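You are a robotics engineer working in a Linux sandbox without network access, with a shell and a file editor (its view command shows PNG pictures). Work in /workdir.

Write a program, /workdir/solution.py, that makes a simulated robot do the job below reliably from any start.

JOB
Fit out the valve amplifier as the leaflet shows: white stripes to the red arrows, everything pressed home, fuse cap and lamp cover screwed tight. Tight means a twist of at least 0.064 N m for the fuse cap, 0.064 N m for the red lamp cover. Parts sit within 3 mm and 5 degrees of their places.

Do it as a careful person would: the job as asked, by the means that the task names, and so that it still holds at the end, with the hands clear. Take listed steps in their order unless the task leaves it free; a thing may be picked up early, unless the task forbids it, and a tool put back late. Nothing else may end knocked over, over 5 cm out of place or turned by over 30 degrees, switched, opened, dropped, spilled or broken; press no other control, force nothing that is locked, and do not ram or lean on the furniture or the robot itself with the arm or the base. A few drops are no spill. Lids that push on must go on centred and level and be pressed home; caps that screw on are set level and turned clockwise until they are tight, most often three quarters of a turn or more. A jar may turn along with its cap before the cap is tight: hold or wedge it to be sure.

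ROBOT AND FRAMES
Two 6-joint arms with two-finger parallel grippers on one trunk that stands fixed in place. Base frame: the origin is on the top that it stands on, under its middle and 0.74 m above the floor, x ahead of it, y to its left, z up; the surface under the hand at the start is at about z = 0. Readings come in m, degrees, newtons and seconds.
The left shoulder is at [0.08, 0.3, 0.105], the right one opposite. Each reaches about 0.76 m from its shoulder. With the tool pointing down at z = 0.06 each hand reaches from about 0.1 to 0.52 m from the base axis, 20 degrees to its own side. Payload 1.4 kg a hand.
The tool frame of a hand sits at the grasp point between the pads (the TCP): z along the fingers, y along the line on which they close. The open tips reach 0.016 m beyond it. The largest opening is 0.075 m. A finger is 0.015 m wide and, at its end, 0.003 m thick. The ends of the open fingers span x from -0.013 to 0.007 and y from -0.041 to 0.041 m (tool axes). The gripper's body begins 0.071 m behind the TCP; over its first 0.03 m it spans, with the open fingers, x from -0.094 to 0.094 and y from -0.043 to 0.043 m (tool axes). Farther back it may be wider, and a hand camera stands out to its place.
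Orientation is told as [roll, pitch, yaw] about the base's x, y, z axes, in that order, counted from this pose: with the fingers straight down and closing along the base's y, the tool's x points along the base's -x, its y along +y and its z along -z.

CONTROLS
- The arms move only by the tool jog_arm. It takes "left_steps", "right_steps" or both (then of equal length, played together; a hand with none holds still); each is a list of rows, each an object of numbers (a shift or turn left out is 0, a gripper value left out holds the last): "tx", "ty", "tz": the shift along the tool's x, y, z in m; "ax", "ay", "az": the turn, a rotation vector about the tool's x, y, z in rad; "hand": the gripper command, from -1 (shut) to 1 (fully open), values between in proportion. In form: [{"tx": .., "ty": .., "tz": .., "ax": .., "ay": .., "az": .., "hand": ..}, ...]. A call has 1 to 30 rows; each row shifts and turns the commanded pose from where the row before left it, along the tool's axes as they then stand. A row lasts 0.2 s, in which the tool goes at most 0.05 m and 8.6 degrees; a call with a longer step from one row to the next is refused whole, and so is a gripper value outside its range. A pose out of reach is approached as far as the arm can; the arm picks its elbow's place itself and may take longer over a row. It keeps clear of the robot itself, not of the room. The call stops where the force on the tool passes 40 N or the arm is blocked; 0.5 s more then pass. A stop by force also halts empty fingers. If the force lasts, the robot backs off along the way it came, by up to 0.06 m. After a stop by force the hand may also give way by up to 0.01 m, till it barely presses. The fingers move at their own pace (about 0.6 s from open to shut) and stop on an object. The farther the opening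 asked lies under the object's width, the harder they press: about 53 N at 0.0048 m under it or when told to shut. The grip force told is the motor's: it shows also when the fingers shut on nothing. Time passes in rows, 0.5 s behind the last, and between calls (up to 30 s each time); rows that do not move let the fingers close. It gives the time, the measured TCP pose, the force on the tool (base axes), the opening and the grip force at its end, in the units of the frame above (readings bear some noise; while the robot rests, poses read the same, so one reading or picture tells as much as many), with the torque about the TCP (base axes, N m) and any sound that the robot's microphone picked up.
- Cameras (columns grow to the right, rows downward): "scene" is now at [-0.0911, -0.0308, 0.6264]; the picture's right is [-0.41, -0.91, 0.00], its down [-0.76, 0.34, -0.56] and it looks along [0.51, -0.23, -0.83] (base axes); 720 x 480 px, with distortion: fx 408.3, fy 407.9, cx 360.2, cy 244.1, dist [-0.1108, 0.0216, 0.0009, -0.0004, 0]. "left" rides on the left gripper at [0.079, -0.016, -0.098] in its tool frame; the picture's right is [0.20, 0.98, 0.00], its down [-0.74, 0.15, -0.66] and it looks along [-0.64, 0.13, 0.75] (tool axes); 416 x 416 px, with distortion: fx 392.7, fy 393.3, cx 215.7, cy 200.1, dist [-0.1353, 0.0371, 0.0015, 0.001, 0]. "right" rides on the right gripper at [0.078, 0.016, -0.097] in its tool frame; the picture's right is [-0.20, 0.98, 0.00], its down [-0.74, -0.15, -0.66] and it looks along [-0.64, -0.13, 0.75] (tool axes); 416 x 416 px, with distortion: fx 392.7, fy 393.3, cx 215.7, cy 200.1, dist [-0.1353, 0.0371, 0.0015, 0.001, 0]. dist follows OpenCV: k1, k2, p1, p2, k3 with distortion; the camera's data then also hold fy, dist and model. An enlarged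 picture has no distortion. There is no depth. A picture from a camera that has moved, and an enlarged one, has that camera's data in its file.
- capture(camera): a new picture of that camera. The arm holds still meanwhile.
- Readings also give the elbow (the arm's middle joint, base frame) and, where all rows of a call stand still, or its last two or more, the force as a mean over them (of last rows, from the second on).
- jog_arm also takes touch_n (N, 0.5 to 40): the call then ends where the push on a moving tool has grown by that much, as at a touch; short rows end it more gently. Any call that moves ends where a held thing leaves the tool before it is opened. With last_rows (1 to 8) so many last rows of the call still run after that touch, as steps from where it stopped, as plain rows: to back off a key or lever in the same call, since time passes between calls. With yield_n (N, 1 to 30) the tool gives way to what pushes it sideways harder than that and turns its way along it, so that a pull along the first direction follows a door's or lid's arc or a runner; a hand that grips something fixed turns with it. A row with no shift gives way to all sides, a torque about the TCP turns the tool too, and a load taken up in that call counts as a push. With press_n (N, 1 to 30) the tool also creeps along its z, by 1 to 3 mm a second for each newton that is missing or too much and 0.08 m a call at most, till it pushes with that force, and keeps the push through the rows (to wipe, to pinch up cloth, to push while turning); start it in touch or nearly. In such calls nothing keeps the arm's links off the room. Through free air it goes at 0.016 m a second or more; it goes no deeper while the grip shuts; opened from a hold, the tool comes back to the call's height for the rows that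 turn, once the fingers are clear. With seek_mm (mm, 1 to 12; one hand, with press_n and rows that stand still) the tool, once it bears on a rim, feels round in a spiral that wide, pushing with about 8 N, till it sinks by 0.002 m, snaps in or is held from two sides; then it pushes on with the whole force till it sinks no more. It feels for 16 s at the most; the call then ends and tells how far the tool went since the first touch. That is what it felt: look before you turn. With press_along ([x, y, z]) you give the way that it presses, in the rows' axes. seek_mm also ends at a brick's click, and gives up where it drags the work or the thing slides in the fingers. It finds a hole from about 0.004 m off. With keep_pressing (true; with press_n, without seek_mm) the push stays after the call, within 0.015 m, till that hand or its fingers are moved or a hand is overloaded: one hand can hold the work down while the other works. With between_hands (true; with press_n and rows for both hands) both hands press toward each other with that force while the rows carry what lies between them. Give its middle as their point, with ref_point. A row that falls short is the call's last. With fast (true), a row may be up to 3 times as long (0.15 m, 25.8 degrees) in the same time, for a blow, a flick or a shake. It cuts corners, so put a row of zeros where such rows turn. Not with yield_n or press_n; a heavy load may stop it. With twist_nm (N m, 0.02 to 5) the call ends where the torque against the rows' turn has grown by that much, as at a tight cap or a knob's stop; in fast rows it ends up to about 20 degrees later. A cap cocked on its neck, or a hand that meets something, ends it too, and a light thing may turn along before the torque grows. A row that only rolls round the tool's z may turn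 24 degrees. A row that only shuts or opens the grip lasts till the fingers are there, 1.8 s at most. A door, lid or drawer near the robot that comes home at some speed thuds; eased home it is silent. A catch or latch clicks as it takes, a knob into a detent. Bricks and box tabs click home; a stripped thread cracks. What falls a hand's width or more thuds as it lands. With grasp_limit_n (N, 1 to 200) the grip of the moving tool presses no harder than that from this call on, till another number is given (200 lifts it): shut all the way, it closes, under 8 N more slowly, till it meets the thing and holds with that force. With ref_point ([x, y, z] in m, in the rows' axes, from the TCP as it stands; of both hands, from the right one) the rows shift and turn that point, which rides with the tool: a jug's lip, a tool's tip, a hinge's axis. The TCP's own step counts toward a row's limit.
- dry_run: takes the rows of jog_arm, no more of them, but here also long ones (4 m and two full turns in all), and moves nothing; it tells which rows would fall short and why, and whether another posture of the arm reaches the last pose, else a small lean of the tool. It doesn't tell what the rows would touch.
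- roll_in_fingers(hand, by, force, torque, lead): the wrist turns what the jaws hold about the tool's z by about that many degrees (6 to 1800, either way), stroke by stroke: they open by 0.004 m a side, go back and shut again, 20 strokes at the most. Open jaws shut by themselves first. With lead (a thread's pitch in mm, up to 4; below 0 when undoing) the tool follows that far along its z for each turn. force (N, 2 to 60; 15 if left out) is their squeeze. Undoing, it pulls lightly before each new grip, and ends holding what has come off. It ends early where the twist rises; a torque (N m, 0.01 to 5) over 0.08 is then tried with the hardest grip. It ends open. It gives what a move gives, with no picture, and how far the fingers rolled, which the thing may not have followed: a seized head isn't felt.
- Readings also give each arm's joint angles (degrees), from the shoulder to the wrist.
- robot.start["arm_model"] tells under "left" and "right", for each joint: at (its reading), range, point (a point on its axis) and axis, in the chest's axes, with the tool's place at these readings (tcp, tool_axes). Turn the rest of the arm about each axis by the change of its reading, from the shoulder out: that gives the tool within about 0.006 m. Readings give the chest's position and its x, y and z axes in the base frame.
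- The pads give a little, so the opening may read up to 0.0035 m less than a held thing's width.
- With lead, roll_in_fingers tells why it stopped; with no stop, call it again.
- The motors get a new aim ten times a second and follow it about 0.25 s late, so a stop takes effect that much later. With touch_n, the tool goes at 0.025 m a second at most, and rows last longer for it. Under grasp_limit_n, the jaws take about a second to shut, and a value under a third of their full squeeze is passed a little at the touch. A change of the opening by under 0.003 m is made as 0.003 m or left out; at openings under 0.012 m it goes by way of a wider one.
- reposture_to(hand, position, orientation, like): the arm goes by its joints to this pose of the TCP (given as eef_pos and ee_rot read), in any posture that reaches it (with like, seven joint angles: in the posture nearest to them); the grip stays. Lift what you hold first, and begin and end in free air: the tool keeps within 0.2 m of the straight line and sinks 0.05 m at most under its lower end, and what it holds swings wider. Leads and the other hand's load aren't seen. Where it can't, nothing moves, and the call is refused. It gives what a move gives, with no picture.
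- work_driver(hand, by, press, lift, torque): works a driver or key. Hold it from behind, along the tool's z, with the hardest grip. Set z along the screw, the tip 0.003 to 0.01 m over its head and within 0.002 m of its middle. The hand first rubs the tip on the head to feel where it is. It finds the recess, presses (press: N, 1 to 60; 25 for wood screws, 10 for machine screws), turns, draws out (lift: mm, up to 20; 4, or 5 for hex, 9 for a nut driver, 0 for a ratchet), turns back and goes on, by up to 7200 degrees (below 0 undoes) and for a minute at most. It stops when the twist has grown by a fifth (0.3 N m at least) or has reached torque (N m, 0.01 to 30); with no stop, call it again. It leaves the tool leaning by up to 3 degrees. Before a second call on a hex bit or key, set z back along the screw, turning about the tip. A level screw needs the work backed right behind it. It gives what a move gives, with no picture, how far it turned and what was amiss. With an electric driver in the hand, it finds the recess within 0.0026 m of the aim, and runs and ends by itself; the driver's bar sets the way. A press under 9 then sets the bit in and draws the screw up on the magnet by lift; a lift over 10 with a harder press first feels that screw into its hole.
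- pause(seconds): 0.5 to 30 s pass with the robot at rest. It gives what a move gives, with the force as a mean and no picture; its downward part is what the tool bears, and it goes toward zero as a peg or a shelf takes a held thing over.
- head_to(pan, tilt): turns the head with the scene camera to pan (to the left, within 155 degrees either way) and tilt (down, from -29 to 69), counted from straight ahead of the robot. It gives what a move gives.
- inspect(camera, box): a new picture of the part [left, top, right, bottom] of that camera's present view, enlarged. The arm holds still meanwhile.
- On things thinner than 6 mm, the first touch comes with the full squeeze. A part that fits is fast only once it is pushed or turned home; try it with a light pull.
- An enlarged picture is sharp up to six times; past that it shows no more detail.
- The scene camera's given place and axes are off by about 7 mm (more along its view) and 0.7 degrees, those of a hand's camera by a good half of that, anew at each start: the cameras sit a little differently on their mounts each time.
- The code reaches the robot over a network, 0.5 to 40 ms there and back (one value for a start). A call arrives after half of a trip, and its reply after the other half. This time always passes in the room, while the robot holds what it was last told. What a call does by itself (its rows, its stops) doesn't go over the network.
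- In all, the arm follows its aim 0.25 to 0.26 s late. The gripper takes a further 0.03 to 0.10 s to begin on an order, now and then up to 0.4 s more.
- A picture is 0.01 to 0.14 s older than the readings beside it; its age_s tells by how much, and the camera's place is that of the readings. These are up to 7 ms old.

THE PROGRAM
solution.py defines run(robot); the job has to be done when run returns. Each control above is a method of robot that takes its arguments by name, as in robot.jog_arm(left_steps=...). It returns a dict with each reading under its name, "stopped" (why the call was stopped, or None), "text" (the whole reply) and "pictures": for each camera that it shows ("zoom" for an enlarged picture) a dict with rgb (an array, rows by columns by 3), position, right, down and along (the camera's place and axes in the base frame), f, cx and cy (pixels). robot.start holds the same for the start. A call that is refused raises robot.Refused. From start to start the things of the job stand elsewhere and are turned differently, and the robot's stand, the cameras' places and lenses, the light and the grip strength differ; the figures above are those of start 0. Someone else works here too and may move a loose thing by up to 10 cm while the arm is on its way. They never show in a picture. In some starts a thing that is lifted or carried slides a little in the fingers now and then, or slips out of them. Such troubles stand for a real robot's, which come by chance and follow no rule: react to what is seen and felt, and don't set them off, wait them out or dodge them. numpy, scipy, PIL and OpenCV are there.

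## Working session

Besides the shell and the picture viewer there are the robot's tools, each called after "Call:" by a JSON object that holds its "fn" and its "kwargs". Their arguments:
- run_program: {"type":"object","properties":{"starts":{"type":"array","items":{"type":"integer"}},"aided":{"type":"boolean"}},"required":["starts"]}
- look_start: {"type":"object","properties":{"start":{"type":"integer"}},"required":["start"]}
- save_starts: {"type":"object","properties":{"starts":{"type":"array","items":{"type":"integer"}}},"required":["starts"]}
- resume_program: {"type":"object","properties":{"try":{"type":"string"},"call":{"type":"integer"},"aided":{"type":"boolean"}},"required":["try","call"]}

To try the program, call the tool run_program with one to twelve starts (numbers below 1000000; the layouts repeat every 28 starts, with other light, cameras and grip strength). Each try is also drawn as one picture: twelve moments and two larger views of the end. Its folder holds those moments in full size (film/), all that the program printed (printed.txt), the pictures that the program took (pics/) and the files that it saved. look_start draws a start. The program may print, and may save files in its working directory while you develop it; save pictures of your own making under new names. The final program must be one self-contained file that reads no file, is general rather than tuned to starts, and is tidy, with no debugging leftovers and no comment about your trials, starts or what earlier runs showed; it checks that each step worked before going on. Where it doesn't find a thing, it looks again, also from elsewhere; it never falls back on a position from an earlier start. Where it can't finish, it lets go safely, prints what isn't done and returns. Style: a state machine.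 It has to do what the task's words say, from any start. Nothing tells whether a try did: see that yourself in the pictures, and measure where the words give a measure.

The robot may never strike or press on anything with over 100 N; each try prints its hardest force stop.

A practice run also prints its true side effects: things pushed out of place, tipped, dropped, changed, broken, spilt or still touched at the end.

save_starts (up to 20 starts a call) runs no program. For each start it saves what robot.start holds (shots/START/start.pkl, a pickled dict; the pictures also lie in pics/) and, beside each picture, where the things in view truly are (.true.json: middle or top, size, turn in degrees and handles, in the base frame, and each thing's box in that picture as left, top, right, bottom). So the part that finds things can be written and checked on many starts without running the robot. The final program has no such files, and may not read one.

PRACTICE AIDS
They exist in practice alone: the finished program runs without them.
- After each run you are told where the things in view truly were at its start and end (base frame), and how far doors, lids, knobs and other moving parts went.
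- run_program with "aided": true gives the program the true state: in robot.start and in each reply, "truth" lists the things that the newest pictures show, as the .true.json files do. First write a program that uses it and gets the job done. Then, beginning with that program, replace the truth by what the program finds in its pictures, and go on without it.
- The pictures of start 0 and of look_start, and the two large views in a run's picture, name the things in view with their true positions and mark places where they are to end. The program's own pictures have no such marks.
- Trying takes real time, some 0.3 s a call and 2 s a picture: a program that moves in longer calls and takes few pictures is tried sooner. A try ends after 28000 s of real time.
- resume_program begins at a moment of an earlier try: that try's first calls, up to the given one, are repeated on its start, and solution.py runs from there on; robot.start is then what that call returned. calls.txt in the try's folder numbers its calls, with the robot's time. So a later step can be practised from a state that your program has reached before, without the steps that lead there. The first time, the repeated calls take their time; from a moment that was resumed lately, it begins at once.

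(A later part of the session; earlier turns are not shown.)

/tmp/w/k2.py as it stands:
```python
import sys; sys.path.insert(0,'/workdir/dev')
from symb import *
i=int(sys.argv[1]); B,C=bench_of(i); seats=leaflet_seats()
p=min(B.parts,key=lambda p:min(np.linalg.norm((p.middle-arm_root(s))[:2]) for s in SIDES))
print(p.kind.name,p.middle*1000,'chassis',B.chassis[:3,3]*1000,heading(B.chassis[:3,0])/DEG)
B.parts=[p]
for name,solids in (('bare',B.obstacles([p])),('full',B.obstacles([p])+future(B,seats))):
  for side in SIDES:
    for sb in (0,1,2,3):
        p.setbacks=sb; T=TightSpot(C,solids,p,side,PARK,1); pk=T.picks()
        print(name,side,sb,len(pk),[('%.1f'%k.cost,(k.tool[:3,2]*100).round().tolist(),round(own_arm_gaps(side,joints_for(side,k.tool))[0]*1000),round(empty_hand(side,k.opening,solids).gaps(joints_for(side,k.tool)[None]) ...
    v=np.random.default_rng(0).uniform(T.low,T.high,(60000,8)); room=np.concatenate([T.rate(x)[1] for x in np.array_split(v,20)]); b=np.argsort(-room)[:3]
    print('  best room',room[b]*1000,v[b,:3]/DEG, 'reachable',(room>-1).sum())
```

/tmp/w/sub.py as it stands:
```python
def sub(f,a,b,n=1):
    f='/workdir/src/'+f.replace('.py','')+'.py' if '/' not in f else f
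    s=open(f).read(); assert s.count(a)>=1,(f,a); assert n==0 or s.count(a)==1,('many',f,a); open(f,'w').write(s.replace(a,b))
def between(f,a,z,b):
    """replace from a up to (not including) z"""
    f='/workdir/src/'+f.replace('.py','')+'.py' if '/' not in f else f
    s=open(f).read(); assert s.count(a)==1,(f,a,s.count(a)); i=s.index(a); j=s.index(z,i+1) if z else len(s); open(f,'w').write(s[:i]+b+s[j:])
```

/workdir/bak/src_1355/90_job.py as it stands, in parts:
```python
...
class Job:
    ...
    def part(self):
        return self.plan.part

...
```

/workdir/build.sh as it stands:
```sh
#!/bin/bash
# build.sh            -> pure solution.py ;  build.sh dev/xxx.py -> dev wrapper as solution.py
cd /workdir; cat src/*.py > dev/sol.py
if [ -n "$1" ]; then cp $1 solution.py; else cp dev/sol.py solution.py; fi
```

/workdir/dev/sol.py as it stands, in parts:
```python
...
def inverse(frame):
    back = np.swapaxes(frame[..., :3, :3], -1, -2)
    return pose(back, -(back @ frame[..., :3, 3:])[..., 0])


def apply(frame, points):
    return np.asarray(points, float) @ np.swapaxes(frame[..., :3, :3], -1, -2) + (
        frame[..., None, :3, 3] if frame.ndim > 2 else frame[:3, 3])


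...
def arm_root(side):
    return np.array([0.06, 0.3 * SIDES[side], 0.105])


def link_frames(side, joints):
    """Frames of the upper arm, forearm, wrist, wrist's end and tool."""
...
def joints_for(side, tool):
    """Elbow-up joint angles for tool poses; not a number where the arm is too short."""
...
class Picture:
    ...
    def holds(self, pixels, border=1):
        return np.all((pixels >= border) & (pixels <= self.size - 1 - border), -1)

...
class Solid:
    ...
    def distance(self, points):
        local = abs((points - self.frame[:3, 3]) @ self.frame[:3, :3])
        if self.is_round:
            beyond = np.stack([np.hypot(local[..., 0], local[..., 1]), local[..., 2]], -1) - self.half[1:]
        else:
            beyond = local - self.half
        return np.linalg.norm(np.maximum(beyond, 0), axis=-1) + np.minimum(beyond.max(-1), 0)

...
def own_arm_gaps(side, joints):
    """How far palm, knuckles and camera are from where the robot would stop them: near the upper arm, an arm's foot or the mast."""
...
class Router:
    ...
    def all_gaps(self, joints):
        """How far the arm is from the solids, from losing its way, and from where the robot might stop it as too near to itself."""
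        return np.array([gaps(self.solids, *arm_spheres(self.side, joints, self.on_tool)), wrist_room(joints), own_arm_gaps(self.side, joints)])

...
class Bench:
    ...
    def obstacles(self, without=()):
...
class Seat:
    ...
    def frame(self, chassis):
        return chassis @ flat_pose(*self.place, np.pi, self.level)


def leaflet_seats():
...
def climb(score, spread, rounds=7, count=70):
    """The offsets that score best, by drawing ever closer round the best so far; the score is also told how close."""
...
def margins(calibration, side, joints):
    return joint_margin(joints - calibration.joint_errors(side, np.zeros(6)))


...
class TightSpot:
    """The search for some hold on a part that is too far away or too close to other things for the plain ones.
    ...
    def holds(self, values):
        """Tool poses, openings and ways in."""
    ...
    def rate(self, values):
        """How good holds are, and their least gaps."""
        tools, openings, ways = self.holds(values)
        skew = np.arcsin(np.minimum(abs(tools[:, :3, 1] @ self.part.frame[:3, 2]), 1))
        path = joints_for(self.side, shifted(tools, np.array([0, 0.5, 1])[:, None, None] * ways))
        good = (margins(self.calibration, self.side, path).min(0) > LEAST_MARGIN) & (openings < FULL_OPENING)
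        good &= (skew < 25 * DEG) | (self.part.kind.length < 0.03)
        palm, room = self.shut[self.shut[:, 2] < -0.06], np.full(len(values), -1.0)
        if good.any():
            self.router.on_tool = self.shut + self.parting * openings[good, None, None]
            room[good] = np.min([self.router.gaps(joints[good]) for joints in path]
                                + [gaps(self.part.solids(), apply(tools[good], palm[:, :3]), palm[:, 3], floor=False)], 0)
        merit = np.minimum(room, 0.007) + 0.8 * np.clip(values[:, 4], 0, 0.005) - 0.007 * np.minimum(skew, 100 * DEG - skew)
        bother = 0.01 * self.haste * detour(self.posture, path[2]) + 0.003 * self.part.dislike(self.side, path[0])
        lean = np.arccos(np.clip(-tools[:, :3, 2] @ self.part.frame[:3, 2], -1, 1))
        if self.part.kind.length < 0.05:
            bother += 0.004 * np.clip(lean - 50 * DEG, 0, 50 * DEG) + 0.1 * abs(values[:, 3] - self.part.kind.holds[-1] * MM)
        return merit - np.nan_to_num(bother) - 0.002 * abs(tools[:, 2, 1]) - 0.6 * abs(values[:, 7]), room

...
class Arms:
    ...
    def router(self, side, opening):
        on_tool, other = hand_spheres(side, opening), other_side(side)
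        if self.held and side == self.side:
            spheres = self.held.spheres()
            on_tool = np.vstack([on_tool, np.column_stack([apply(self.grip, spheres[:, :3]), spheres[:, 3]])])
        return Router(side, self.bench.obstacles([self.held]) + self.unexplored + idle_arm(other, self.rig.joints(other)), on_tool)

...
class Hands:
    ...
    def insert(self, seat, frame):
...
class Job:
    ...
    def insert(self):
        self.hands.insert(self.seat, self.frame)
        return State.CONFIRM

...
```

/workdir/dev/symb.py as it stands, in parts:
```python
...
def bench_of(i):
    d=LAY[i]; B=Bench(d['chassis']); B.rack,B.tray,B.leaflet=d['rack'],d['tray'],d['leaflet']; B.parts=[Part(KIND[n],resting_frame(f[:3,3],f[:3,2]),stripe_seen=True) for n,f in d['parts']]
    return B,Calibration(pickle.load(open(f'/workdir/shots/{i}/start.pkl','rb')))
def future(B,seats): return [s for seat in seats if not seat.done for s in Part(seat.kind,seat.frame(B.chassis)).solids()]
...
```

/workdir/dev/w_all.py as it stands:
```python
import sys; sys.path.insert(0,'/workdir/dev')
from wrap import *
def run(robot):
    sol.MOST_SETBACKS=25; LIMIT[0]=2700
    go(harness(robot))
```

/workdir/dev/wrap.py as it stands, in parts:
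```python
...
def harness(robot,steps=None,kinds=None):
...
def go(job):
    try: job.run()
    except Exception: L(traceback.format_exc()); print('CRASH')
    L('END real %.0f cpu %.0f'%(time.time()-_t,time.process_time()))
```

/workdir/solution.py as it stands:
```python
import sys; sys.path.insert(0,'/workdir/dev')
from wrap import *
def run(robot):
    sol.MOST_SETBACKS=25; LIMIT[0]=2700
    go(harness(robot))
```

```bash
cd /tmp/w; cat > k3.py <<'EOF'
import sys; sys.path.insert(0,'/workdir/dev')
from symb import *
def parts_of(side,joints):
    upper,*_,tool=link_frames(side,np.reshape(joints,(-1,6)))
    points=[(-0.035,0,-0.055),(-0.01,0,-0.08),(0.085,-0.016*SIDES[side],-0.109)]
    o=[rod((0,0,0),(0,0,UPPER_ARM),0).distance(apply(inverse(upper)@tool,points))-(0.11,0,0.062)]
    P=apply(tool,points)*(1,SIDES[side],1)
    return np.array(o+[bar.distance(P)-k for bar,k in KEEP_OFF])[:,0]
for i in map(int,sys.argv[1:]):
  B,C=bench_of(i); seats=leaflet_seats()
  p=min(B.parts,key=lambda p:min(np.linalg.norm((p.middle-arm_root(s))[:2]) for s in SIDES))
  print(i,p.kind.name,p.middle*1000)
  B.parts=[p]; solids=B.obstacles([p])+future(B,seats)
  for side in SIDES:
    T=TightSpot(C,solids,p,side,PARK,1)
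    def score(v):
        v=np.clip(v,T.low,T.high); tools,op,ways=T.holds(v); j=joints_for(side,tools); ok=margins(C,side,j)>LEAST_MARGIN; s=np.full(len(v),-1.)
        if ok.any():
            T.router.on_tool=T.shut+T.parting*op[ok,None,None]; a=T.router.all_gaps(j[ok]); s[ok]=a[2]+5*np.minimum(np.minimum(a[0],a[1])-.002,0)
        return s
    v=np.random.default_rng(0).uniform(T.low,T.high,(20000,8)); s=score(v); res=[]
    for k in range(5):
        seed=v[np.argmax(s)]; s[np.linalg.norm(v[:,:3]-seed[:3],axis=1)<.5]=-1
        b=np.clip(seed+climb(lambda o,_:score(seed+o),(T.high-T.low)*.08,12,100),T.low,T.high); t=T.holds(b[None])[0][0]; j=joints_for(side,t); P=parts_of(side,j)
        print('  ',side,'own %.0f'%(score(b[None])[0]*1000),'toolz',t[:3,2]*100,'x',t[:3,0]*100,'q',(j/DEG).round(),'vals',b[3:6]*1000,'lim',np.unravel_index(P.argmin(),P.shape))
EOF
export OMP_NUM_THREADS=1 OPENBLAS_NUM_THREADS=1; python k3.py 17 1 | sed 's/np.int64//g'
```

```text
17 cream knob [ 132. -291.    9.]
   left own -19 toolz [-25.7 -51.8 -81.6] x [-92.1  38.7   4.4] q [73. 61. 45. 47. 67. 57.] vals [12.7  2.  -6.3] lim ((3), (0))
   left own -20 toolz [-23.3 -51.7 -82.4] x [-89.6  44.4  -2.6] q [74. 63. 40. 49. 68. 52.] vals [12.7  2.6 -0.4] lim ((3), (0))
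   left own -39 toolz [-58.7 -61.7 -52.4] x [ -3.9  66.8 -74.3] q [ 71.  59.  54.  30.  41. -16.] vals [10.1  3.1  0.9] lim ((3), (0))
   left own -33 toolz [-22.1 -48.3 -84.7] x [-91.   41.5   0.1] q [74. 66. 34. 55. 70. 54.] vals [9.5 3.  0.5] lim ((3), (0))
   left own -48 toolz [-40.3 -49.1 -77.3] x [-91.1  29.4  28.8] q [71. 67. 39. 51. 57. 66.] vals [10.6  7.1 -8.4] lim ((4), (1))
   right own -8 toolz [-40.7 -30.5 -86.1] x [-44.4 -75.7  47.9] q [ 31.   3. 139.  68.  93. -25.] vals [12.6  2.   3.8] lim ((1), (0))
   right own -9 toolz [-24.9 -50.  -83. ] x [-93.1 -11.4  34.8] q [ 33.   2. 140.  68. 106.  26.] vals [12.7  1.6 -0.9] lim ((1), (0))
   right own -12 toolz [-42.8  48.2 -76.5] x [-40.1  65.7  63.9] q [-32.  12. 139.  67.  80.  20.] vals [13.   5.6  3.7] lim ((1), (0))
   right own -15 toolz [-23.6 -24.1 -94.2] x [-96.   21.1  18.6] q [ 15. -12. 145.  65. 100.  27.] vals [10.3  2.6  1. ] lim ((1), (0))
   right own -15 toolz [-36.6  13.2 -92.1] x [-66.3 -73.2  15.9] q [  6. -10. 143.  68.  80. -42.] vals [13.   2.4  1.4] lim ((1), (0))
1 cream knob [ 144. -321.    9.]
   left own -22 toolz [-36.5 -73.4 -57.3] x [-26.   67.1 -69.4] q [73. 59. 55. 20. 56.  4.] vals [13.   5.3  4. ] lim ((3), (0))
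   left own -28 toolz [-26.9 -61.1 -74.4] x [-84.2  52.5 -12.6] q [73. 67. 35. 44. 64. 46.] vals [12.8  2.1 -7.1] lim ((3), (0))
   left own -35 toolz [-46.3 -67.7 -57.3] x [ -1.7  65.3 -75.7] q [ 72.  64.  45.  30.  50. -14.] vals [5.4 1.5 4. ] lim ((3), (0))
   left own -39 toolz [-51.  -63.9 -57.6] x [ -0.   66.9 -74.3] q [ 72.  66.  40.  36.  47. -17.] vals [11.8  1.6 -8. ] lim ((3), (0))
   left own -28 toolz [-41.1 -73.5 -53.9] x [-16.9  64.2 -74.8] q [72. 57. 60. 16. 52. -2.] vals [12.6  2.1 -1.6] lim ((3), (0))
   right own -2 toolz [-29.7  40.9 -86.3] x [-45.8  73.2  50.4] q [-39.   3. 138.  68.  82.  17.] vals [13.   1.7 -7.5] lim ((1), (0))
   right own -2 toolz [-30.   39.9 -86.6] x [-46.3  73.3  49.8] q [-39.   3. 138.  68.  83.  17.] vals [13.   1.7 -4.5] lim ((1), (0))
   right own -3 toolz [-33.7  -6.2 -93.9] x [-66.6  72.1  19.1] q [-13.  -9. 141.  66.  98.  34.] vals [12.8  1.5 -1.7] lim ((1), (0))
   right own -3 toolz [-22.3  37.2 -90.1] x [-93.8 -33.3   9.5] q [-24.  -7. 141.  68.  76. -45.] vals [13.   2.3 -1.1] lim ((1), (0))
   right own -4 toolz [-11.7  47.8 -87.1] x [-99.  -12.3   6.6] q [-33.  -6. 141.  67.  70. -43.] vals [13.   3.6  0.9] lim ((1), (0))
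```

```bash
cd /tmp/w; cat > e5.py <<'EOF'
from sub import *
sub('70_plan','''        lean = np.arccos(np.clip(-tools[:, :3, 2] @ self.part.frame[:3, 2], -1, 1))
        if self.part.kind.length < 0.05:''','''        bother -= 0.3 * np.minimum(own_arm_gaps(self.side, path[0]), 0)
        lean = np.arccos(np.clip(-tools[:, :3, 2] @ self.part.frame[:3, 2], -1, 1))
        if self.part.kind.length < 0.05:''')
EOF
python e5.py; cd /workdir; ./build.sh dev/w_all.py; cat dev/w_sub.py; cd /tmp/w; sed -i 's/for sb in (0,1,2,3)/for sb in (0,1,2)/; s/for side in SIDES:$/for side in ("right",):/; /v=np.random/d; /best room/d' k2.py; export OMP_NUM_THREADS=1 OPENBLAS_NUM_THREADS=1; python k2.py 17
```

```text
import sys; sys.path.insert(0,'/workdir/dev')
from wrap import *
def run(robot):
    sol.MOST_SETBACKS=14; n=int(os.getcwd().split('start')[-1]); LIMIT[0]=500
    go(harness(robot,steps={9:(2,3),18:(4,5),4:(6,7),21:(8,)}[n]))
cream knob [ 132. -291.    9.] chassis [ 340.5 -178.     0. ] 0.0
bare right 0 6 [('10.1', [-38.0, -35.0, -86.0], -10, 1), ('10.3', [-40.0, 54.0, -75.0], -17, 1)]
bare right 1 6 [('10.3', [-37.0, 51.0, -78.0], -16, 1), ('10.5', [-36.0, -1.0, -93.0], -15, 1)]
bare right 2 6 [('10.3', [-25.0, -15.0, -96.0], -13, 1), ('10.3', [-37.0, -45.0, -81.0], -15, 1)]
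full right 0 6 [('10.2', [-36.0, -32.0, -88.0], -11, 1), ('10.3', [-40.0, 54.0, -75.0], -17, 1)]
full right 1 6 [('10.3', [-37.0, 51.0, -78.0], -16, 1), ('10.5', [-36.0, -2.0, -93.0], -16, 1)]
full right 2 6 [('10.3', [-25.0, -15.0, -96.0], -13, 1), ('10.4', [-35.0, 36.0, -87.0], -20, 0)]
```

```bash
cd /workdir; cat > dev/w_all.py <<'EOF'
import sys; sys.path.insert(0,'/workdir/dev')
from wrap import *
SUB={17:(8,)}
def run(robot):
    n=int(os.getcwd().split('start')[-1])
    sol.MOST_SETBACKS=12 if n in SUB else 25; LIMIT[0]=420 if n in SUB else 2700
    go(harness(robot,steps=SUB.get(n)))
EOF
./build.sh dev/w_all.py
```

```text
(no output)
```

Call:
{"fn": "run_program", "kwargs": {"starts": [17,0,1,2,4], "aided": true}}

```text
start 17: the program ran to its end; ended at 247 s after 189 calls; force stops 0; side effects: none; picture: runs/034_start17/film.png
truly, at the start (base frame, m): white fuse middle [0.268, -0.438, 0.024], turned -90.0 degrees; pilot bulb middle [0.359, -0.638, 0.013], turned -62.0 degrees; tall valve middle [0.132, 0.066, 0.015], turned 175.0 degrees; tall valve middle [0.197, -0.001, 0.015], turned -124.0 degrees; rectifier valve middle [0.582, 0.157, 0.017], turned 37.0 degrees; blue capacitor middle [0.483, -0.026, 0.017], turned 92.0 degrees; blue capacitor middle [0.312, 0.216, 0.017], turned 77.0 degrees; short valve middle [0.077, 0.104, 0.014], turned 9.0 degrees; short valve middle [0.219, -0.096, 0.014], turned -42.0 degrees; short valve middle [0.143, -0.223, 0.014], turned -123.0 degrees; valve shield middle [0.421, -0.631, 0.018], turned 67.0 degrees; valve shield middle [0.5, -0.588, 0.018], turned 92.0 degrees; valve shield middle [0.631, -0.477, 0.018], turned 49.0 degrees; fuse cap middle [0.375, -0.499, 0.017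], turned -45.0 degrees; red lamp cover middle [0.484, -0.291, 0.009], turned -54.0 degrees; cream knob middle [0.319, -0.56, 0.009], turned -68.0 degrees
truly, at the end (base frame, m): white fuse middle [0.268, -0.438, 0.024], turned -90.0 degrees; pilot bulb middle [0.359, -0.638, 0.013], turned -62.0 degrees; tall valve middle [0.132, 0.066, 0.015], turned 175.0 degrees; tall valve middle [0.197, -0.001, 0.015], turned -124.0 degrees; rectifier valve middle [0.582, 0.157, 0.017], turned 37.0 degrees; blue capacitor middle [0.483, -0.026, 0.017], turned 92.0 degrees; blue capacitor middle [0.312, 0.216, 0.017], turned 77.0 degrees; short valve middle [0.077, 0.104, 0.014], turned 9.0 degrees; short valve middle [0.219, -0.096, 0.014], turned -42.0 degrees; short valve middle [0.143, -0.223, 0.014], turned -123.0 degrees; valve shield middle [0.421, -0.631, 0.018], turned 67.0 degrees; valve shield middle [0.5, -0.588, 0.018], turned 92.0 degrees; valve shield middle [0.631, -0.477, 0.018], turned 49.0 degrees; fuse cap middle [0.375, -0.499, 0.017], turned -45.0 degrees; red lamp cover middle [0.484, -0.291, 0.009], turned -54.0 degrees; cream knob middle [0.277, -0.132, 0.068], turned 97.0 degrees

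start 0: the program ran to its end; ended at 2315 s after 1713 calls; force stops 0; side effects: none; picture: runs/034_start0/film.png
truly, at the start (base frame, m): white fuse middle [0.283, -0.529, 0.024], turned -86.0 degrees; pilot bulb middle [0.181, -0.356, 0.013], turned -17.0 degrees; tall valve middle [0.213, -0.066, 0.015], turned 26.0 degrees; tall valve middle [0.15, 0.044, 0.015], turned -47.0 degrees; rectifier valve middle [0.391, 0.041, 0.063], turned -90.0 degrees; blue capacitor middle [0.541, 0.01, 0.017], turned -58.0 degrees; blue capacitor middle [0.465, -0.098, 0.016], turned -145.0 degrees; short valve middle [0.126, -0.209, 0.014], turned -171.0 degrees; short valve middle [0.487, -0.154, 0.014], turned -94.0 degrees; short valve middle [0.475, -0.213, 0.014], turned 36.0 degrees; valve shield middle [0.474, -0.571, 0.025], turned -74.0 degrees; valve shield middle [0.344, -0.703, 0.018], turned -149.0 degrees; valve shield middle [0.166, -0.663, 0.018], turned 175.0 degrees; fuse cap middle [0.609, -0.657, 0.009], turned 76.0 degrees; cream knob middle [0.433, -0.689, 0.009], turned 165.0 degrees; cream knob middle [0.19, -0.559, 0.009], turned -74.0 degrees
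truly, at the end (base frame, m): tall valve middle [0.403, -0.244, 0.095], turned -90.0 degrees; tall valve middle [0.403, -0.182, 0.095], turned -91.0 degrees; rectifier valve middle [0.403, -0.31, 0.1], turned -90.0 degrees; blue capacitor middle [0.339, -0.34, 0.086], turned -89.0 degrees; blue capacitor middle [0.339, -0.402, 0.086], turned -90.0 degrees; short valve middle [0.339, -0.142, 0.083], turned -92.0 degrees; short valve middle [0.339, -0.266, 0.083], turned -91.0 degrees; short valve middle [0.339, -0.204, 0.083], turned -90.0 degrees; valve shield middle [0.339, -0.204, 0.09], turned -75.0 degrees; valve shield middle [0.339, -0.266, 0.09], turned -25.0 degrees; valve shield middle [0.339, -0.142, 0.09], turned -80.0 degrees; fuse cap middle [0.277, -0.364, 0.084], turned -18.0 degrees; red lamp cover middle [0.277, -0.426, 0.076], turned -17.0 degrees; cream knob middle [0.277, -0.284, 0.068], turned -165.0 degrees; cream knob middle [0.277, -0.18, 0.068], turned 161.0 degrees; cream knob middle [0.277, -0.128, 0.068], turned 165.0 degrees
grasp: the fingers did not close on the short valve
set_down: the short valve does not go in
set_down: the short valve does not go in
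insert: the valve shield has loosened what is under it
insert: the valve shield has loosened what is under it
grasp: the fingers did not close on the white fuse
grasp: the fingers did not close on the fuse cap
grasp: the fingers did not close on the fuse cap
approach: no red lamp cover shows where it was expected
grasp: the red lamp cover has slipped out of the fingers
grasp: the fingers did not close on the fuse cap
grasp: the fingers did not close on the fuse cap
grasp: the red lamp cover has slipped out of the fingers

start 1: the program ran to its end; ended at 2404 s after 1772 calls; force stops 0; side effects: none; picture: runs/034_start1/film.png
truly, at the start (base frame, m): white fuse middle [0.268, -0.538, 0.024], turned -90.0 degrees; tall valve middle [0.533, 0.03, 0.015], turned -57.0 degrees; tall valve middle [0.157, 0.087, 0.015], turned -118.0 degrees; rectifier valve middle [0.512, -0.041, 0.018], turned -169.0 degrees; blue capacitor middle [0.347, 0.122, 0.017], turned 86.0 degrees; blue capacitor middle [0.483, -0.178, 0.017], turned -32.0 degrees; short valve middle [0.171, -0.176, 0.014], turned 6.0 degrees; short valve middle [0.122, -0.045, 0.014], turned 176.0 degrees; short valve middle [0.055, -0.114, 0.014], turned -87.0 degrees; valve shield middle [0.58, -0.596, 0.017], turned -179.0 degrees; valve shield middle [0.419, -0.601, 0.026], turned -160.0 degrees; valve shield middle [0.484, -0.266, 0.018], turned 77.0 degrees; fuse cap middle [0.606, -0.634, 0.009], turned 49.0 degrees; red lamp cover middle [0.325, -0.543, 0.016], turned 108.0 degrees; cream knob middle [0.144, -0.321, 0.009], turned 171.0 degrees; cream knob middle [0.329, -0.702, 0.009], turned 132.0 degrees
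truly, at the end (base frame, m): tall valve middle [0.403, -0.244, 0.095], turned -91.0 degrees; tall valve middle [0.403, -0.182, 0.095], turned -90.0 degrees; rectifier valve middle [0.403, -0.31, 0.1], turned -91.0 degrees; blue capacitor middle [0.339, -0.402, 0.086], turned -90.0 degrees; blue capacitor middle [0.339, -0.34, 0.086], turned -89.0 degrees; short valve middle [0.339, -0.142, 0.083], turned -92.0 degrees; short valve middle [0.339, -0.204, 0.083], turned -89.0 degrees; short valve middle [0.339, -0.266, 0.083], turned -90.0 degrees; valve shield middle [0.339, -0.266, 0.09], turned -177.0 degrees; valve shield middle [0.339, -0.204, 0.09], turned 156.0 degrees; valve shield middle [0.339, -0.142, 0.09], turned -132.0 degrees; fuse cap middle [0.272, -0.363, 0.087], turned 37.0 degrees; red lamp cover middle [0.277, -0.426, 0.076], turned -14.0 degrees; cream knob middle [0.144, -0.321, 0.009], turned 171.0 degrees; cream knob middle [0.329, -0.702, 0.009], turned 132.0 degrees; cream knob middle [0.189, -0.518, 0.009], turned -7.0 degrees
grasp: the fingers did not close on the valve shield
approach: no valve shield shows where it was expected
insert: the valve shield has loosened what is under it
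grasp: the fingers did not close on the fuse cap
grasp: the fingers did not close on the fuse cap
screw: no red lamp cover is between the fingers
grasp: the fingers did not close on the fuse cap
grasp: the fingers did not close on the fuse cap
grasp: the fingers did not close on the fuse cap
screw: no fuse cap is between the fingers
Not done: step 7, a fuse cap.
Not done: step 7, a red lamp cover.
Not done: step 8, a cream knob.
Not done: step 8, a cream knob.
Not done: step 8, a cream knob.
Not done: step 8, a cream knob.

start 2: the program ran to its end; ended at 1929 s after 1408 calls; force stops 0; side effects: none; picture: runs/034_start2/film.png
truly, at the start (base frame, m): white fuse middle [0.268, -0.188, 0.024], turned -90.0 degrees; pilot bulb middle [0.397, -0.225, 0.021], turned 85.0 degrees; tall valve middle [0.161, 0.404, 0.015], turned 171.0 degrees; tall valve middle [0.391, 0.329, 0.058], turned -90.0 degrees; rectifier valve middle [0.204, 0.466, 0.017], turned 93.0 degrees; blue capacitor middle [0.514, 0.323, 0.017], turned -17.0 degrees; blue capacitor middle [0.47, 0.249, 0.017], turned 152.0 degrees; short valve middle [0.206, 0.201, 0.014], turned -166.0 degrees; short valve middle [0.136, 0.022, 0.014], turned 166.0 degrees; short valve middle [0.573, 0.398, 0.014], turned 95.0 degrees; valve shield middle [0.549, -0.231, 0.018], turned -41.0 degrees; valve shield middle [0.472, -0.112, 0.018], turned -27.0 degrees; valve shield middle [0.049, -0.149, 0.018], turned 138.0 degrees; fuse cap middle [0.145, -0.227, 0.009], turned 176.0 degrees; red lamp cover middle [0.281, -0.217, 0.016], turned 15.0 degrees; cream knob middle [0.439, -0.354, 0.009], turned -171.0 degrees
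truly, at the end (base frame, m): tall valve middle [0.403, 0.106, 0.095], turned -90.0 degrees; tall valve middle [0.403, 0.168, 0.095], turned -90.0 degrees; rectifier valve middle [0.403, 0.04, 0.1], turned -90.0 degrees; blue capacitor middle [0.339, -0.052, 0.086], turned -89.0 degrees; blue capacitor middle [0.339, 0.01, 0.086], turned -89.0 degrees; short valve middle [0.339, 0.208, 0.083], turned -90.0 degrees; short valve middle [0.339, 0.146, 0.083], turned -88.0 degrees; short valve middle [0.339, 0.084, 0.083], turned -90.0 degrees; valve shield middle [0.339, 0.084, 0.09], turned -64.0 degrees; valve shield middle [0.339, 0.208, 0.09], turned 135.0 degrees; valve shield middle [0.339, 0.146, 0.09], turned -5.0 degrees; fuse cap middle [0.277, -0.014, 0.084], turned -20.0 degrees; red lamp cover middle [0.277, -0.076, 0.076], turned -10.0 degrees; cream knob middle [0.277, 0.118, 0.068], turned -80.0 degrees; cream knob middle [0.277, 0.222, 0.068], turned -75.0 degrees; cream knob middle [0.277, 0.17, 0.068], turned 48.0 degrees
approach: the valve shield does not show from above the hold
approach: no valve shield shows where it was expected
insert: the red lamp cover does not go in

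start 4: the program ran to its end; ended at 2303 s after 1640 calls; force stops 0; side effects: none; picture: runs/034_start4/film.png
truly, at the start (base frame, m): white fuse middle [0.268, -0.338, 0.024], turned -90.0 degrees; tall valve middle [0.242, 0.317, 0.015], turned 75.0 degrees; tall valve middle [0.391, 0.179, 0.058], turned -90.0 degrees; rectifier valve middle [0.152, -0.003, 0.017], turned 77.0 degrees; blue capacitor middle [0.542, 0.299, 0.017], turned 40.0 degrees; blue capacitor middle [0.484, 0.081, 0.016], turned -121.0 degrees; short valve middle [0.157, 0.156, 0.014], turned -141.0 degrees; short valve middle [0.477, 0.036, 0.014], turned -117.0 degrees; short valve middle [0.568, 0.19, 0.014], turned 21.0 degrees; valve shield middle [0.217, -0.225, 0.018], turned -174.0 degrees; valve shield middle [0.443, -0.517, 0.018], turned -42.0 degrees; valve shield middle [0.551, -0.402, 0.018], turned 106.0 degrees; red lamp cover middle [0.341, -0.298, 0.013], turned 91.0 degrees; cream knob middle [0.369, -0.507, 0.009], turned 46.0 degrees; cream knob middle [0.137, -0.215, 0.009], turned 85.0 degrees; cream knob middle [0.485, -0.282, 0.009], turned 18.0 degrees
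truly, at the end (base frame, m): tall valve middle [0.403, -0.044, 0.095], turned -90.0 degrees; tall valve middle [0.403, 0.018, 0.095], turned -91.0 degrees; rectifier valve middle [0.403, -0.11, 0.1], turned -89.0 degrees; blue capacitor middle [0.34, -0.202, 0.086], turned -88.0 degrees; blue capacitor middle [0.339, -0.14, 0.086], turned -90.0 degrees; short valve middle [0.339, -0.004, 0.083], turned -90.0 degrees; short valve middle [0.339, 0.058, 0.083], turned -91.0 degrees; short valve middle [0.339, -0.066, 0.083], turned -90.0 degrees; valve shield middle [0.339, -0.066, 0.09], turned -15.0 degrees; valve shield middle [0.339, 0.058, 0.09], turned 91.0 degrees; valve shield middle [0.339, -0.004, 0.09], turned -37.0 degrees; fuse cap middle [0.278, -0.164, 0.084], turned -89.0 degrees; red lamp cover middle [0.278, -0.226, 0.076], turned 146.0 degrees; cream knob middle [0.277, 0.02, 0.068], turned 126.0 degrees; cream knob middle [0.277, -0.084, 0.068], turned -141.0 degrees; cream knob middle [0.277, -0.032, 0.068], turned -95.0 degrees
approach: the valve shield does not show from above the hold
grasp: the fingers did not close on the red lamp cover
approach: no red lamp cover shows where it was expected
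insert: the red lamp cover does not go in
screw: the red lamp cover does not get tight
screw: the red lamp cover does not get tight
```

```bash
cd /workdir; grep -n "===\|TROUBLE" runs/034_start1/log.txt | cut -c1-150 | tail -42; awk '$1>1640' runs/034_start1/log.txt | grep -v "twist\|hover miss" | cut -c1-200 | head -150
```

```text
308: 669 choose cpu 2.1 === blue capacitor at [-74.1 259.   49. ] stands 1 may_seat 1 cost 0.7 right
331: 701 choose cpu 1.0 === blue capacitor at [ 13.  401.4  17.3] stands 0 may_seat 1 cost 3.7 right
343: 729 choose cpu 0.7 === blue capacitor at [-257.5 -323.3   17. ] stands 0 may_seat 1 cost 2.1 right
359: 766 choose cpu 0.9 === blue capacitor at [-73.9 258.5  49. ] stands 1 may_seat 1 cost 0.5 right
379: 795 choose cpu 3.3 === short valve at [-169.3  102.9   14.2] stands 0 may_seat 1 cost 2.8 right
397: 832 choose cpu 2.6 === short valve at [-73.3 319.5  46. ] stands 1 may_seat 1 cost 0.4 right
419: 858 choose cpu 2.1 === short valve at [-217.6  233.1   14.3] stands 0 may_seat 1 cost 3.2 left
437: 893 choose cpu 2.0 === short valve at [-74.8 255.3  46. ] stands 1 may_seat 1 cost 0.8 right
457: 926 choose cpu 1.0 === short valve at [-284.9  164.    14.1] stands 0 may_seat 1 cost 4.1 right
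469: 948 choose cpu 1.2 === short valve at [-156.1 -276.2   14.1] stands 0 may_seat 1 cost 2.6 right
486: 986 choose cpu 1.1 === short valve at [-72.9 258.3  46. ] stands 1 may_seat 1 cost 0.9 right
509:1018 choose cpu 5.0 === valve shield at [-153.3 -176.2   17.5] stands 0 may_seat 1 cost 2.1 right
520:1048 choose cpu 5.3 === valve shield at [-166.2  249.3   35. ] stands 1 may_seat 1 cost 0.5 right
542:1105 choose cpu 3.3 === valve shield at [  70.  -322.3   25.2] stands 0 may_seat 1 cost 3.5 right
554:1130 choose cpu 3.9 === valve shield at [-183.9 -375.4   17.5] stands 0 may_seat 1 cost 2.1 right
566:1161 choose cpu 3.7 === valve shield at [-166.2  249.3   35. ] stands 1 may_seat 1 cost 0.5 right
591:1222 choose cpu 2.2 === valve shield at [ 237.1 -320.8   18.5] stands 0 may_seat 1 cost 9.4 right
596:1238 TROUBLE in grasp : the fingers did not close on the valve shield
599:1240 choose cpu 2.4 === valve shield at [ 237.8 -316.6   15.1] stands 0 may_seat 1 cost 9.7 right
603:1245 TROUBLE in approach : no valve shield shows where it was expected
607:1248 choose cpu 2.2 === valve shield at [ 243.8 -317.9   15. ] stands 0 may_seat 1 cost 9.3 right
618:1274 choose cpu 1.3 === valve shield at [-257.5 -323.3   35. ] stands 1 may_seat 1 cost 0.7 right
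638:1330 TROUBLE in insert : the valve shield has loosened what is under it
656:1376 choose cpu 0.3 === white fuse at [ -75.5 -261.    23.5] stands 1 may_seat 1 cost 0.8 right
674:1409 choose cpu 0.6 === pilot bulb at [-233.1 -143.2   12.1] stands 1 may_seat 1 cost 1.2 right
691:1440 choose cpu 1.4 === fuse cap at [ 286.2 -358.9    7.1] stands 1 may_seat 1 cost 3.3 right
696:1453 TROUBLE in grasp : the fingers did not close on the fuse cap
699:1455 choose cpu 2.1 === fuse cap at [ 289.2 -360.3    6.9] stands 1 may_seat 1 cost 10.0 right
704:1468 TROUBLE in grasp : the fingers did not close on the fuse cap
707:1470 choose cpu 2.4 === red lamp cover at [ -17.1 -264.5   15. ] stands 0 may_seat 1 cost 9.9 right
719:1495 choose cpu 0.9 === red lamp cover at [-229.6 -224.1    9.8] stands 0 may_seat 1 cost 2.9 right
730:1522 choose cpu 1.1 === red lamp cover at [-41.4 289.3  34.5] stands 1 may_seat 1 cost 0.4 right
765:1615 TROUBLE in screw : no red lamp cover is between the fingers
795:1726 choose cpu 2.2 === fuse cap at [ 286.6 -360.8    6.8] stands 1 may_seat 1 cost 10.3 right
800:1741 TROUBLE in grasp : the fingers did not close on the fuse cap
803:1743 choose cpu 2.1 === fuse cap at [ 286.2 -356.9    7.2] stands 1 may_seat 1 cost 9.9 right
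810:1757 TROUBLE in grasp : the fingers did not close on the fuse cap
813:1759 choose cpu 1.8 === fuse cap at [ 293.3 -364.6    6.9] stands 1 may_seat 1 cost 10.5 right
818:1772 TROUBLE in grasp : the fingers did not close on the fuse cap
821:1774 choose cpu 2.1 === fuse cap at [ 293.1 -365.7    7.3] stands 1 may_seat 1 cost 10.3 right
832:1802 choose cpu 1.5 === fuse cap at [-137.   398.6    9. ] stands 1 may_seat 1 cost 0.6 right
892:1979 TROUBLE in screw : no fuse cap is between the fingers
1651    rack scene n 8 True el 56 d [4.  0.4] 0.0 cam moved [1.1 0.1 1.3] [ 0.  -0.1 -0. ]
1651 survey cpu 4.5 [('red lamp cover', 1)] unseen 885
1658 search cpu 0.4 [('red lamp cover', 1)] unseen 774
1664 search cpu 0.4 [('red lamp cover', 1)] unseen 657
1670 search cpu 0.3 [('red lamp cover', 1)] unseen 592
1672 search cpu 0.3 [('red lamp cover', 1)] unseen 500
1674 search cpu 0.4 [('red lamp cover', 1)] unseen 447
1680 search cpu 0.4 [('red lamp cover', 1)] unseen 419
1686 search cpu 0.4 [('red lamp cover', 1)] unseen 403
1690 search cpu 0.3 [('red lamp cover', 1)] unseen 387
1695 search cpu 0.5 [('red lamp cover', 1)] unseen 360
1698 search cpu 0.3 [('red lamp cover', 1)] unseen 322
1704 search cpu 0.3 [('red lamp cover', 1)] unseen 220
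1710 search cpu 0.3 [('red lamp cover', 1)] unseen 203
1716 search cpu 0.3 [('red lamp cover', 1)] unseen 179
1719 search cpu 0.3 [('red lamp cover', 1)] unseen 140
1726 search cpu 0.3 [('red lamp cover', 1)] unseen 129
1726 search cpu 0.2 [('red lamp cover', 1)] unseen 76
1726 choose cpu 2.2 === fuse cap at [ 286.6 -360.8    6.8] stands 1 may_seat 1 cost 10.3 right
1733    check #188 q 0.73 moved [1.2 8.9 0.4] stripe 0 or 1 err [ 0.3  2.1 -1.8] tyaw -36/-180 ttilt 0
1736    check #189 q 0.58 moved [-1.9 -5.  -0.9] stripe 0 or 1 err [-1.5 -2.8 -2.7] tyaw -36/180 ttilt 0
1736    level -2.7 -> [ 0.3 -0.1  0.9]
1736 approach cpu 2.3 
1741 TROUBLE in grasp : the fingers did not close on the fuse cap
1743 recover cpu 0.0 
1743 search cpu 0.0 [('red lamp cover', 1)] unseen 74
1743 choose cpu 2.1 === fuse cap at [ 286.2 -356.9    7.2] stands 1 may_seat 1 cost 9.9 right
1747    check #190 q 0.70 moved [ 4.1 -5.7  0.3] stripe 0 or 1 err [-2.4  0.1 -1.6] tyaw -46/-180 ttilt 0
1749    check #191 q 0.70 moved [ 1.8 -2.  -1.5] stripe 0 or 1 err [-0.6 -2.  -3.1] tyaw -46/-180 ttilt 0
1749    level -3.1 -> [ 0.4 -0.2  1.1]
1752    check #192 q 0.83 moved [ 0.6  0.8 -1.1] stripe 0 or 1 err [ 0.5 -1.4 -3. ] tyaw -46/-180 ttilt 0
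1752    level -3.0 -> [ 0.4 -0.2  1. ]
1752 approach cpu 2.5 
1757 TROUBLE in grasp : the fingers did not close on the fuse cap
1759 recover cpu 0.0 
1759 search cpu 0.0 [('red lamp cover', 1)] unseen 74
1759 choose cpu 1.8 === fuse cap at [ 293.3 -364.6    6.9] stands 1 may_seat 1 cost 10.5 right
1764    check #193 q 0.73 moved [-2.6  1.2 -0.5] stripe 0 or 1 err [-1.8 -0.4 -2.6] tyaw -46/-180 ttilt 0
1767    check #194 q 0.71 moved [ 2.1 -2.1  0. ] stripe 0 or 1 err [ 0.3 -2.5 -2.5] tyaw -46/-180 ttilt 0
1767    level -2.5 -> [ 0.4 -0.2  0.9]
1767 approach cpu 2.1 
1772 TROUBLE in grasp : the fingers did not close on the fuse cap
1774 recover cpu 0.0 
1774 search cpu 0.0 [('red lamp cover', 1)] unseen 74
1774 choose cpu 2.1 === fuse cap at [ 293.1 -365.7    7.3] stands 1 may_seat 1 cost 10.3 right
1779    check #195 q 0.73 moved [-1.8  8.1  0. ] stripe 0 or 1 err [-3.  -0.7 -1.7] tyaw -58/-180 ttilt 0
1783    check #196 q 0.83 moved [ 3.2 -0.8 -0.4] stripe 0 or 1 err [ 0.3 -1.5 -2.1] tyaw -58/-180 ttilt 0
1783    level -2.1 -> [ 0.3 -0.1  0.7]
1783 approach cpu 1.5 
1789    take w 18.2 miss [-7.7  2.4 -2.1] F [ 2.1 -1.7  0.1] g 52.2
1790    inhand #197 q 0.88 reg 0 stripe 1 d [ 1.6 -0.7 -0.5] [-0.9  0.2 -0. ] foot [ 273.  -346.5   29.1] err [-0.5 -1.4 -0.9] tyaw -59/-180 ttilt 1
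1790 grasp cpu 0.4 
1796 carry cpu 0.8 -> stand [-137.   398.6    0. ] toolz [ 55.7  52.8 -64.1]
1796    inhand #198 q 0.93 reg 0 stripe 1 d [ 0.3 -0.3  0.4] [-0.2  0.1 -0. ] foot [-133.9  398.2   16.3] err [0.5 2.4 5.3] tyaw -0/-120 ttilt 2
1802 set_down cpu 0.4 
1802 choose cpu 1.5 === fuse cap at [-137.   398.6    9. ] stands 1 may_seat 1 cost 0.6 right
1806    check #199 q 0.78 moved [3.7 1.9 3.9] stripe 0 or 1 err [0.2 3.3 3.9] tyaw -0/-120 ttilt 0
1806    level 3.9 -> [-0.  -0.2 -0.5]
1806 approach cpu 0.3 
1809    take w 19.0 miss [-1.4  0.6  1. ] F [2.3 3.1 1.1] g 51.9
1810    inhand #200 q 0.71 reg 0 stripe 1 d [-0.4  0.3  4.6] [-0.9  0.  -0. ] foot [-135.6  396.7   36.2] err [1.  1.9 5.2] tyaw -0/-120 ttilt 2
1810 grasp cpu 0.3 
1815 carry cpu 0.3 -> SEAT [-63.7 -86.   78. ] toolz [ 14.5   4.8 -98.8]
1815    inhand #201 q 0.75 reg 0 stripe 1 d [ 0.4  0.3 -0.1] [-0.   0.1 -0. ] foot [-59.3 -87.4 115.6] err [ 0.1  0.8 -2.4] tyaw 32/-88 ttilt 2
1815    holder [-65.6 -85.9  55.5] d [-1.9  0.   0. ]
1816    inhand #202 q 0.78 reg 8 stripe 1 d [-0.4  0.2  0.2] [-0.  -0.1  0. ] foot [-60.9 -87.1 114.2] err [ 1.5  1.2 -1.8] tyaw 32/-88 ttilt 1
1816    holder [-63.9 -85.8  55.5] d [1.7 0.1 0. ]
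1817    inhand #203 q 0.76 reg 10 stripe 1 d [-0.3  0.2 -0.2] [0. 0. 0.] foot [-60.6 -87.  113.7] err [ 1.7  1.3 -1.3] tyaw 32/-88 ttilt 1
1817    holder [-63.5 -85.6  55.5] d [0.4 0.3 0. ]
1832    stir 3.1 from [-62.3 -86.4  79.7] F [ 1.8 -0.1  1.7]
1840    push 8.0 foot [-67.  -83.9  80.8] F [ 0.7 -0.6  0.9]
1840    stir 3.1 from [-67.  -83.9  80.8] F [ 0.7 -0.6  0.9]
1847    push 8.0 foot [-66.8 -82.5  83.9] F [ 1.2 -0.6  0.3]
1847    lower -> False foot [-66.8 -82.5  83.9] aim [-63.5 -85.6  78. ]
1848    inhand #204 q 0.76 reg 13 stripe 1 d [ 0.6 -0.1  0.2] [ 0.2 -0.2 -0. ] foot [-65.2 -81.9 110.2] err [ 1.6  0.5 -0.9] tyaw 33/-87 ttilt 3
1848    holder [-63.7 -85.9  55.5] d [-0.2 -0.4  0. ]
1863    stir 3.1 from [-61.8 -87.9  79.5] F [ 0.6 -0.3  1.9]
1871    push 8.0 foot [-67.  -83.7  80.3] F [ 0.4 -0.3 -1.3]
1871    stir 3.1 from [-67.  -83.7  80.3] F [ 0.4 -0.3 -1.3]
1878    push 8.0 foot [-66.3 -82.7  80.8] F [-1.5 -0.9 -0.2]
1878    lower -> False foot [-66.3 -82.7  80.8] aim [-63.7 -85.9  78. ]
1879    inhand #205 q 0.77 reg 12 stripe 1 d [-0.4 -0.1 -0.1] [ 0.1 -0.2 -0. ] foot [-61.7 -81.7 107.9] err [ 1.1  0.6 -1.1] tyaw 33/-87 ttilt 2
1879    holder [-63.6 -85.7  55.5] d [0.2 0.2 0. ]
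1895    stir 3.1 from [-61.5 -87.3  79.6] F [ 1.8 -0.5  5.3]
1903    push 8.0 foot [-67.1 -83.4  82.3] F [-1.   0.1 -0.6]
1903    stir 3.1 from [-67.1 -83.4  82.3] F [-1.   0.1 -0.6]
1910    push 8.0 foot [-67.4 -83.1  83.5] F [-2.7 -0.6 -2.1]
1910    lower -> False foot [-67.4 -83.1  83.5] aim [-63.6 -85.7  78. ]
1911    inhand #206 q 0.75 reg 13 stripe 1 d [ 0.4 -0.2 -0.1] [ 0.1 -0.1 -0. ] foot [-65.1 -82.3 108.3] err [ 1.8  1.1 -0.7] tyaw 33/-87 ttilt 3
1911    holder [-63.4 -85.6  55.5] d [0.1 0.1 0. ]
1926    stir 3.1 from [-61.  -86.4  79.7] F [-0.4 -1.4  2.3]
1934    push 8.0 foot [-64.5 -81.9  80.7] F [-0.4 -0.3  0.4]
1934    stir 3.1 from [-64.5 -81.9  80.7] F [-0.4 -0.3  0.4]
1941    push 8.0 foot [-65.7 -82.1  81.2] F [-2.1 -0.3 -0.4]
1941    lower -> False foot [-65.7 -82.1  81.2] aim [-63.4 -85.6  78. ]
1942    inhand #207 q 0.77 reg 13 stripe 1 d [-0.2  0.2  0.1] [ 0.1 -0.  -0. ] foot [-63.5 -81.3 108.1] err [ 1.3  1.  -0.9] tyaw 33/-87 ttilt 3
1942    holder [-63.9 -86.   55.5] d [-0.4 -0.3  0. ]
1958    stir 3.1 from [-61.6 -88.   79.9] F [ 1.1 -0.5  2.9]
1965    push 8.0 foot [-64.6 -82.3  79.9] F [-2.  -0.7  1.6]
1965    lower -> True foot [-64.6 -82.3  79.9] aim [-63.9 -86.   78. ]
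1968 insert cpu 3.1 
1968    CONFIRM #208 fuse cap q 0.16 d [-0.4  0.3 -0.3] tilt 0.7 err [ 2.8 -3.9 -1. ] tyaw 33/-87 ttilt 33 
1968 confirm cpu 0.2 
1968 choose cpu 0.0 
1970    CONFIRM #209 fuse cap q 0.14 d [ 0.6 -0.1 -0.8] tilt 0.3 err [ 2.8 -3.9 -1. ] tyaw 33/-87 ttilt 33 
1979 TROUBLE in screw : no fuse cap is between the fingers
1979    GIVE UP fuse cap [-63.9 -86.   87. ]
1982 recover cpu 0.0 
1983 search cpu 0.3 [('red lamp cover', 1), ('fuse cap', 1)] unseen 74
1983 search cpu 0.0 [('red lamp cover', 1), ('fuse cap', 1)] unseen 74
1983 choose cpu 0.0 
1994    rack scene n 8 True el 56 d [4.  0.5] -0.0 cam moved [1.1 0.1 1.3] [ 0.  -0.1 -0. ]
1994 survey cpu 4.2 [('red lamp cover', 1), ('fuse cap', 1)] unseen 886
2000 search cpu 0.3 [('red lamp cover', 1), ('fuse cap', 1)] unseen 757
2006 search cpu 0.3 [('red lamp cover', 1), ('fuse cap', 1)] unseen 640
2012 search cpu 0.3 [('red lamp cover', 1), ('fuse cap', 1)] unseen 571
2014 search cpu 0.2 [('red lamp cover', 1), ('fuse cap', 1)] unseen 500
2015 search cpu 0.4 [('red lamp cover', 1), ('fuse cap', 1)] unseen 419
2021 search cpu 0.4 [('red lamp cover', 1), ('fuse cap', 1)] unseen 389
2025 search cpu 0.3 [('red lamp cover', 1), ('fuse cap', 1)] unseen 371
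2032 search cpu 0.8 [('red lamp cover', 1), ('fuse cap', 1)] unseen 362
2034 search cpu 0.3 [('red lamp cover', 1), ('fuse cap', 1)] unseen 352
2039 search cpu 0.4 [('red lamp cover', 1), ('fuse cap', 1)] unseen 248
2045 search cpu 0.3 [('red lamp cover', 1), ('fuse cap', 1)] unseen 226
2050 search cpu 0.7 [('red lamp cover', 1), ('fuse cap', 1)] unseen 158
2056 search cpu 0.3 [('red lamp cover', 1), ('fuse cap', 1)] unseen 138
2058 search cpu 0.4 [('red lamp cover', 1), ('fuse cap', 1)] unseen 97
2058 search cpu 0.0 [('red lamp cover', 1), ('fuse cap', 1)] unseen 97
2058 choose cpu 0.0 
2070    rack scene n 8 True el 56 d [3.7 0.5] -0.0 cam moved [1.  0.1 1.2] [ 0.  -0.1 -0. ]
2070 survey cpu 4.1 [('red lamp cover', 1), ('fuse cap', 1)] unseen 864
2077 search cpu 0.6 [('red lamp cover', 1), ('fuse cap', 1)] unseen 770
2083 search cpu 0.3 [('red lamp cover', 1), ('fuse cap', 1)] unseen 649
2088 search cpu 0.3 [('red lamp cover', 1), ('fuse cap', 1)] unseen 597
2090 search cpu 0.3 [('red lamp cover', 1), ('fuse cap', 1)] unseen 528
2092 search cpu 0.4 [('red lamp cover', 1), ('fuse cap', 1)] unseen 465
2094 search cpu 0.3 [('red lamp cover', 1), ('fuse cap', 1)] unseen 431
2100 search cpu 0.4 [('red lamp cover', 1), ('fuse cap', 1)] unseen 401
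2104 search cpu 0.3 [('red lamp cover', 1), ('fuse cap', 1)] unseen 383
2110 search cpu 0.4 [('red lamp cover', 1), ('fuse cap', 1)] unseen 369
2116 search cpu 0.5 [('red lamp cover', 1), ('fuse cap', 1)] unseen 343
2122 search cpu 0.4 [('red lamp cover', 1), ('fuse cap', 1)] unseen 233
2127 search cpu 0.3 [('red lamp cover', 1), ('fuse cap', 1)] unseen 208
2130 search cpu 0.4 [('red lamp cover', 1), ('fuse cap', 1)] unseen 149
2135 search cpu 0.4 [('red lamp cover', 1), ('fuse cap', 1)] unseen 137
2137 search cpu 0.3 [('red lamp cover', 1), ('fuse cap', 1)] unseen 119
2142 search cpu 0.3 [('red lamp cover', 1), ('fuse cap', 1)] unseen 109
2149 search cpu 0.3 [('red lamp cover', 1), ('fuse cap', 1)] unseen 102
2149 search cpu 0.1 [('red lamp cover', 1), ('fuse cap', 1)] unseen 79
2149 choose cpu 0.0 
```

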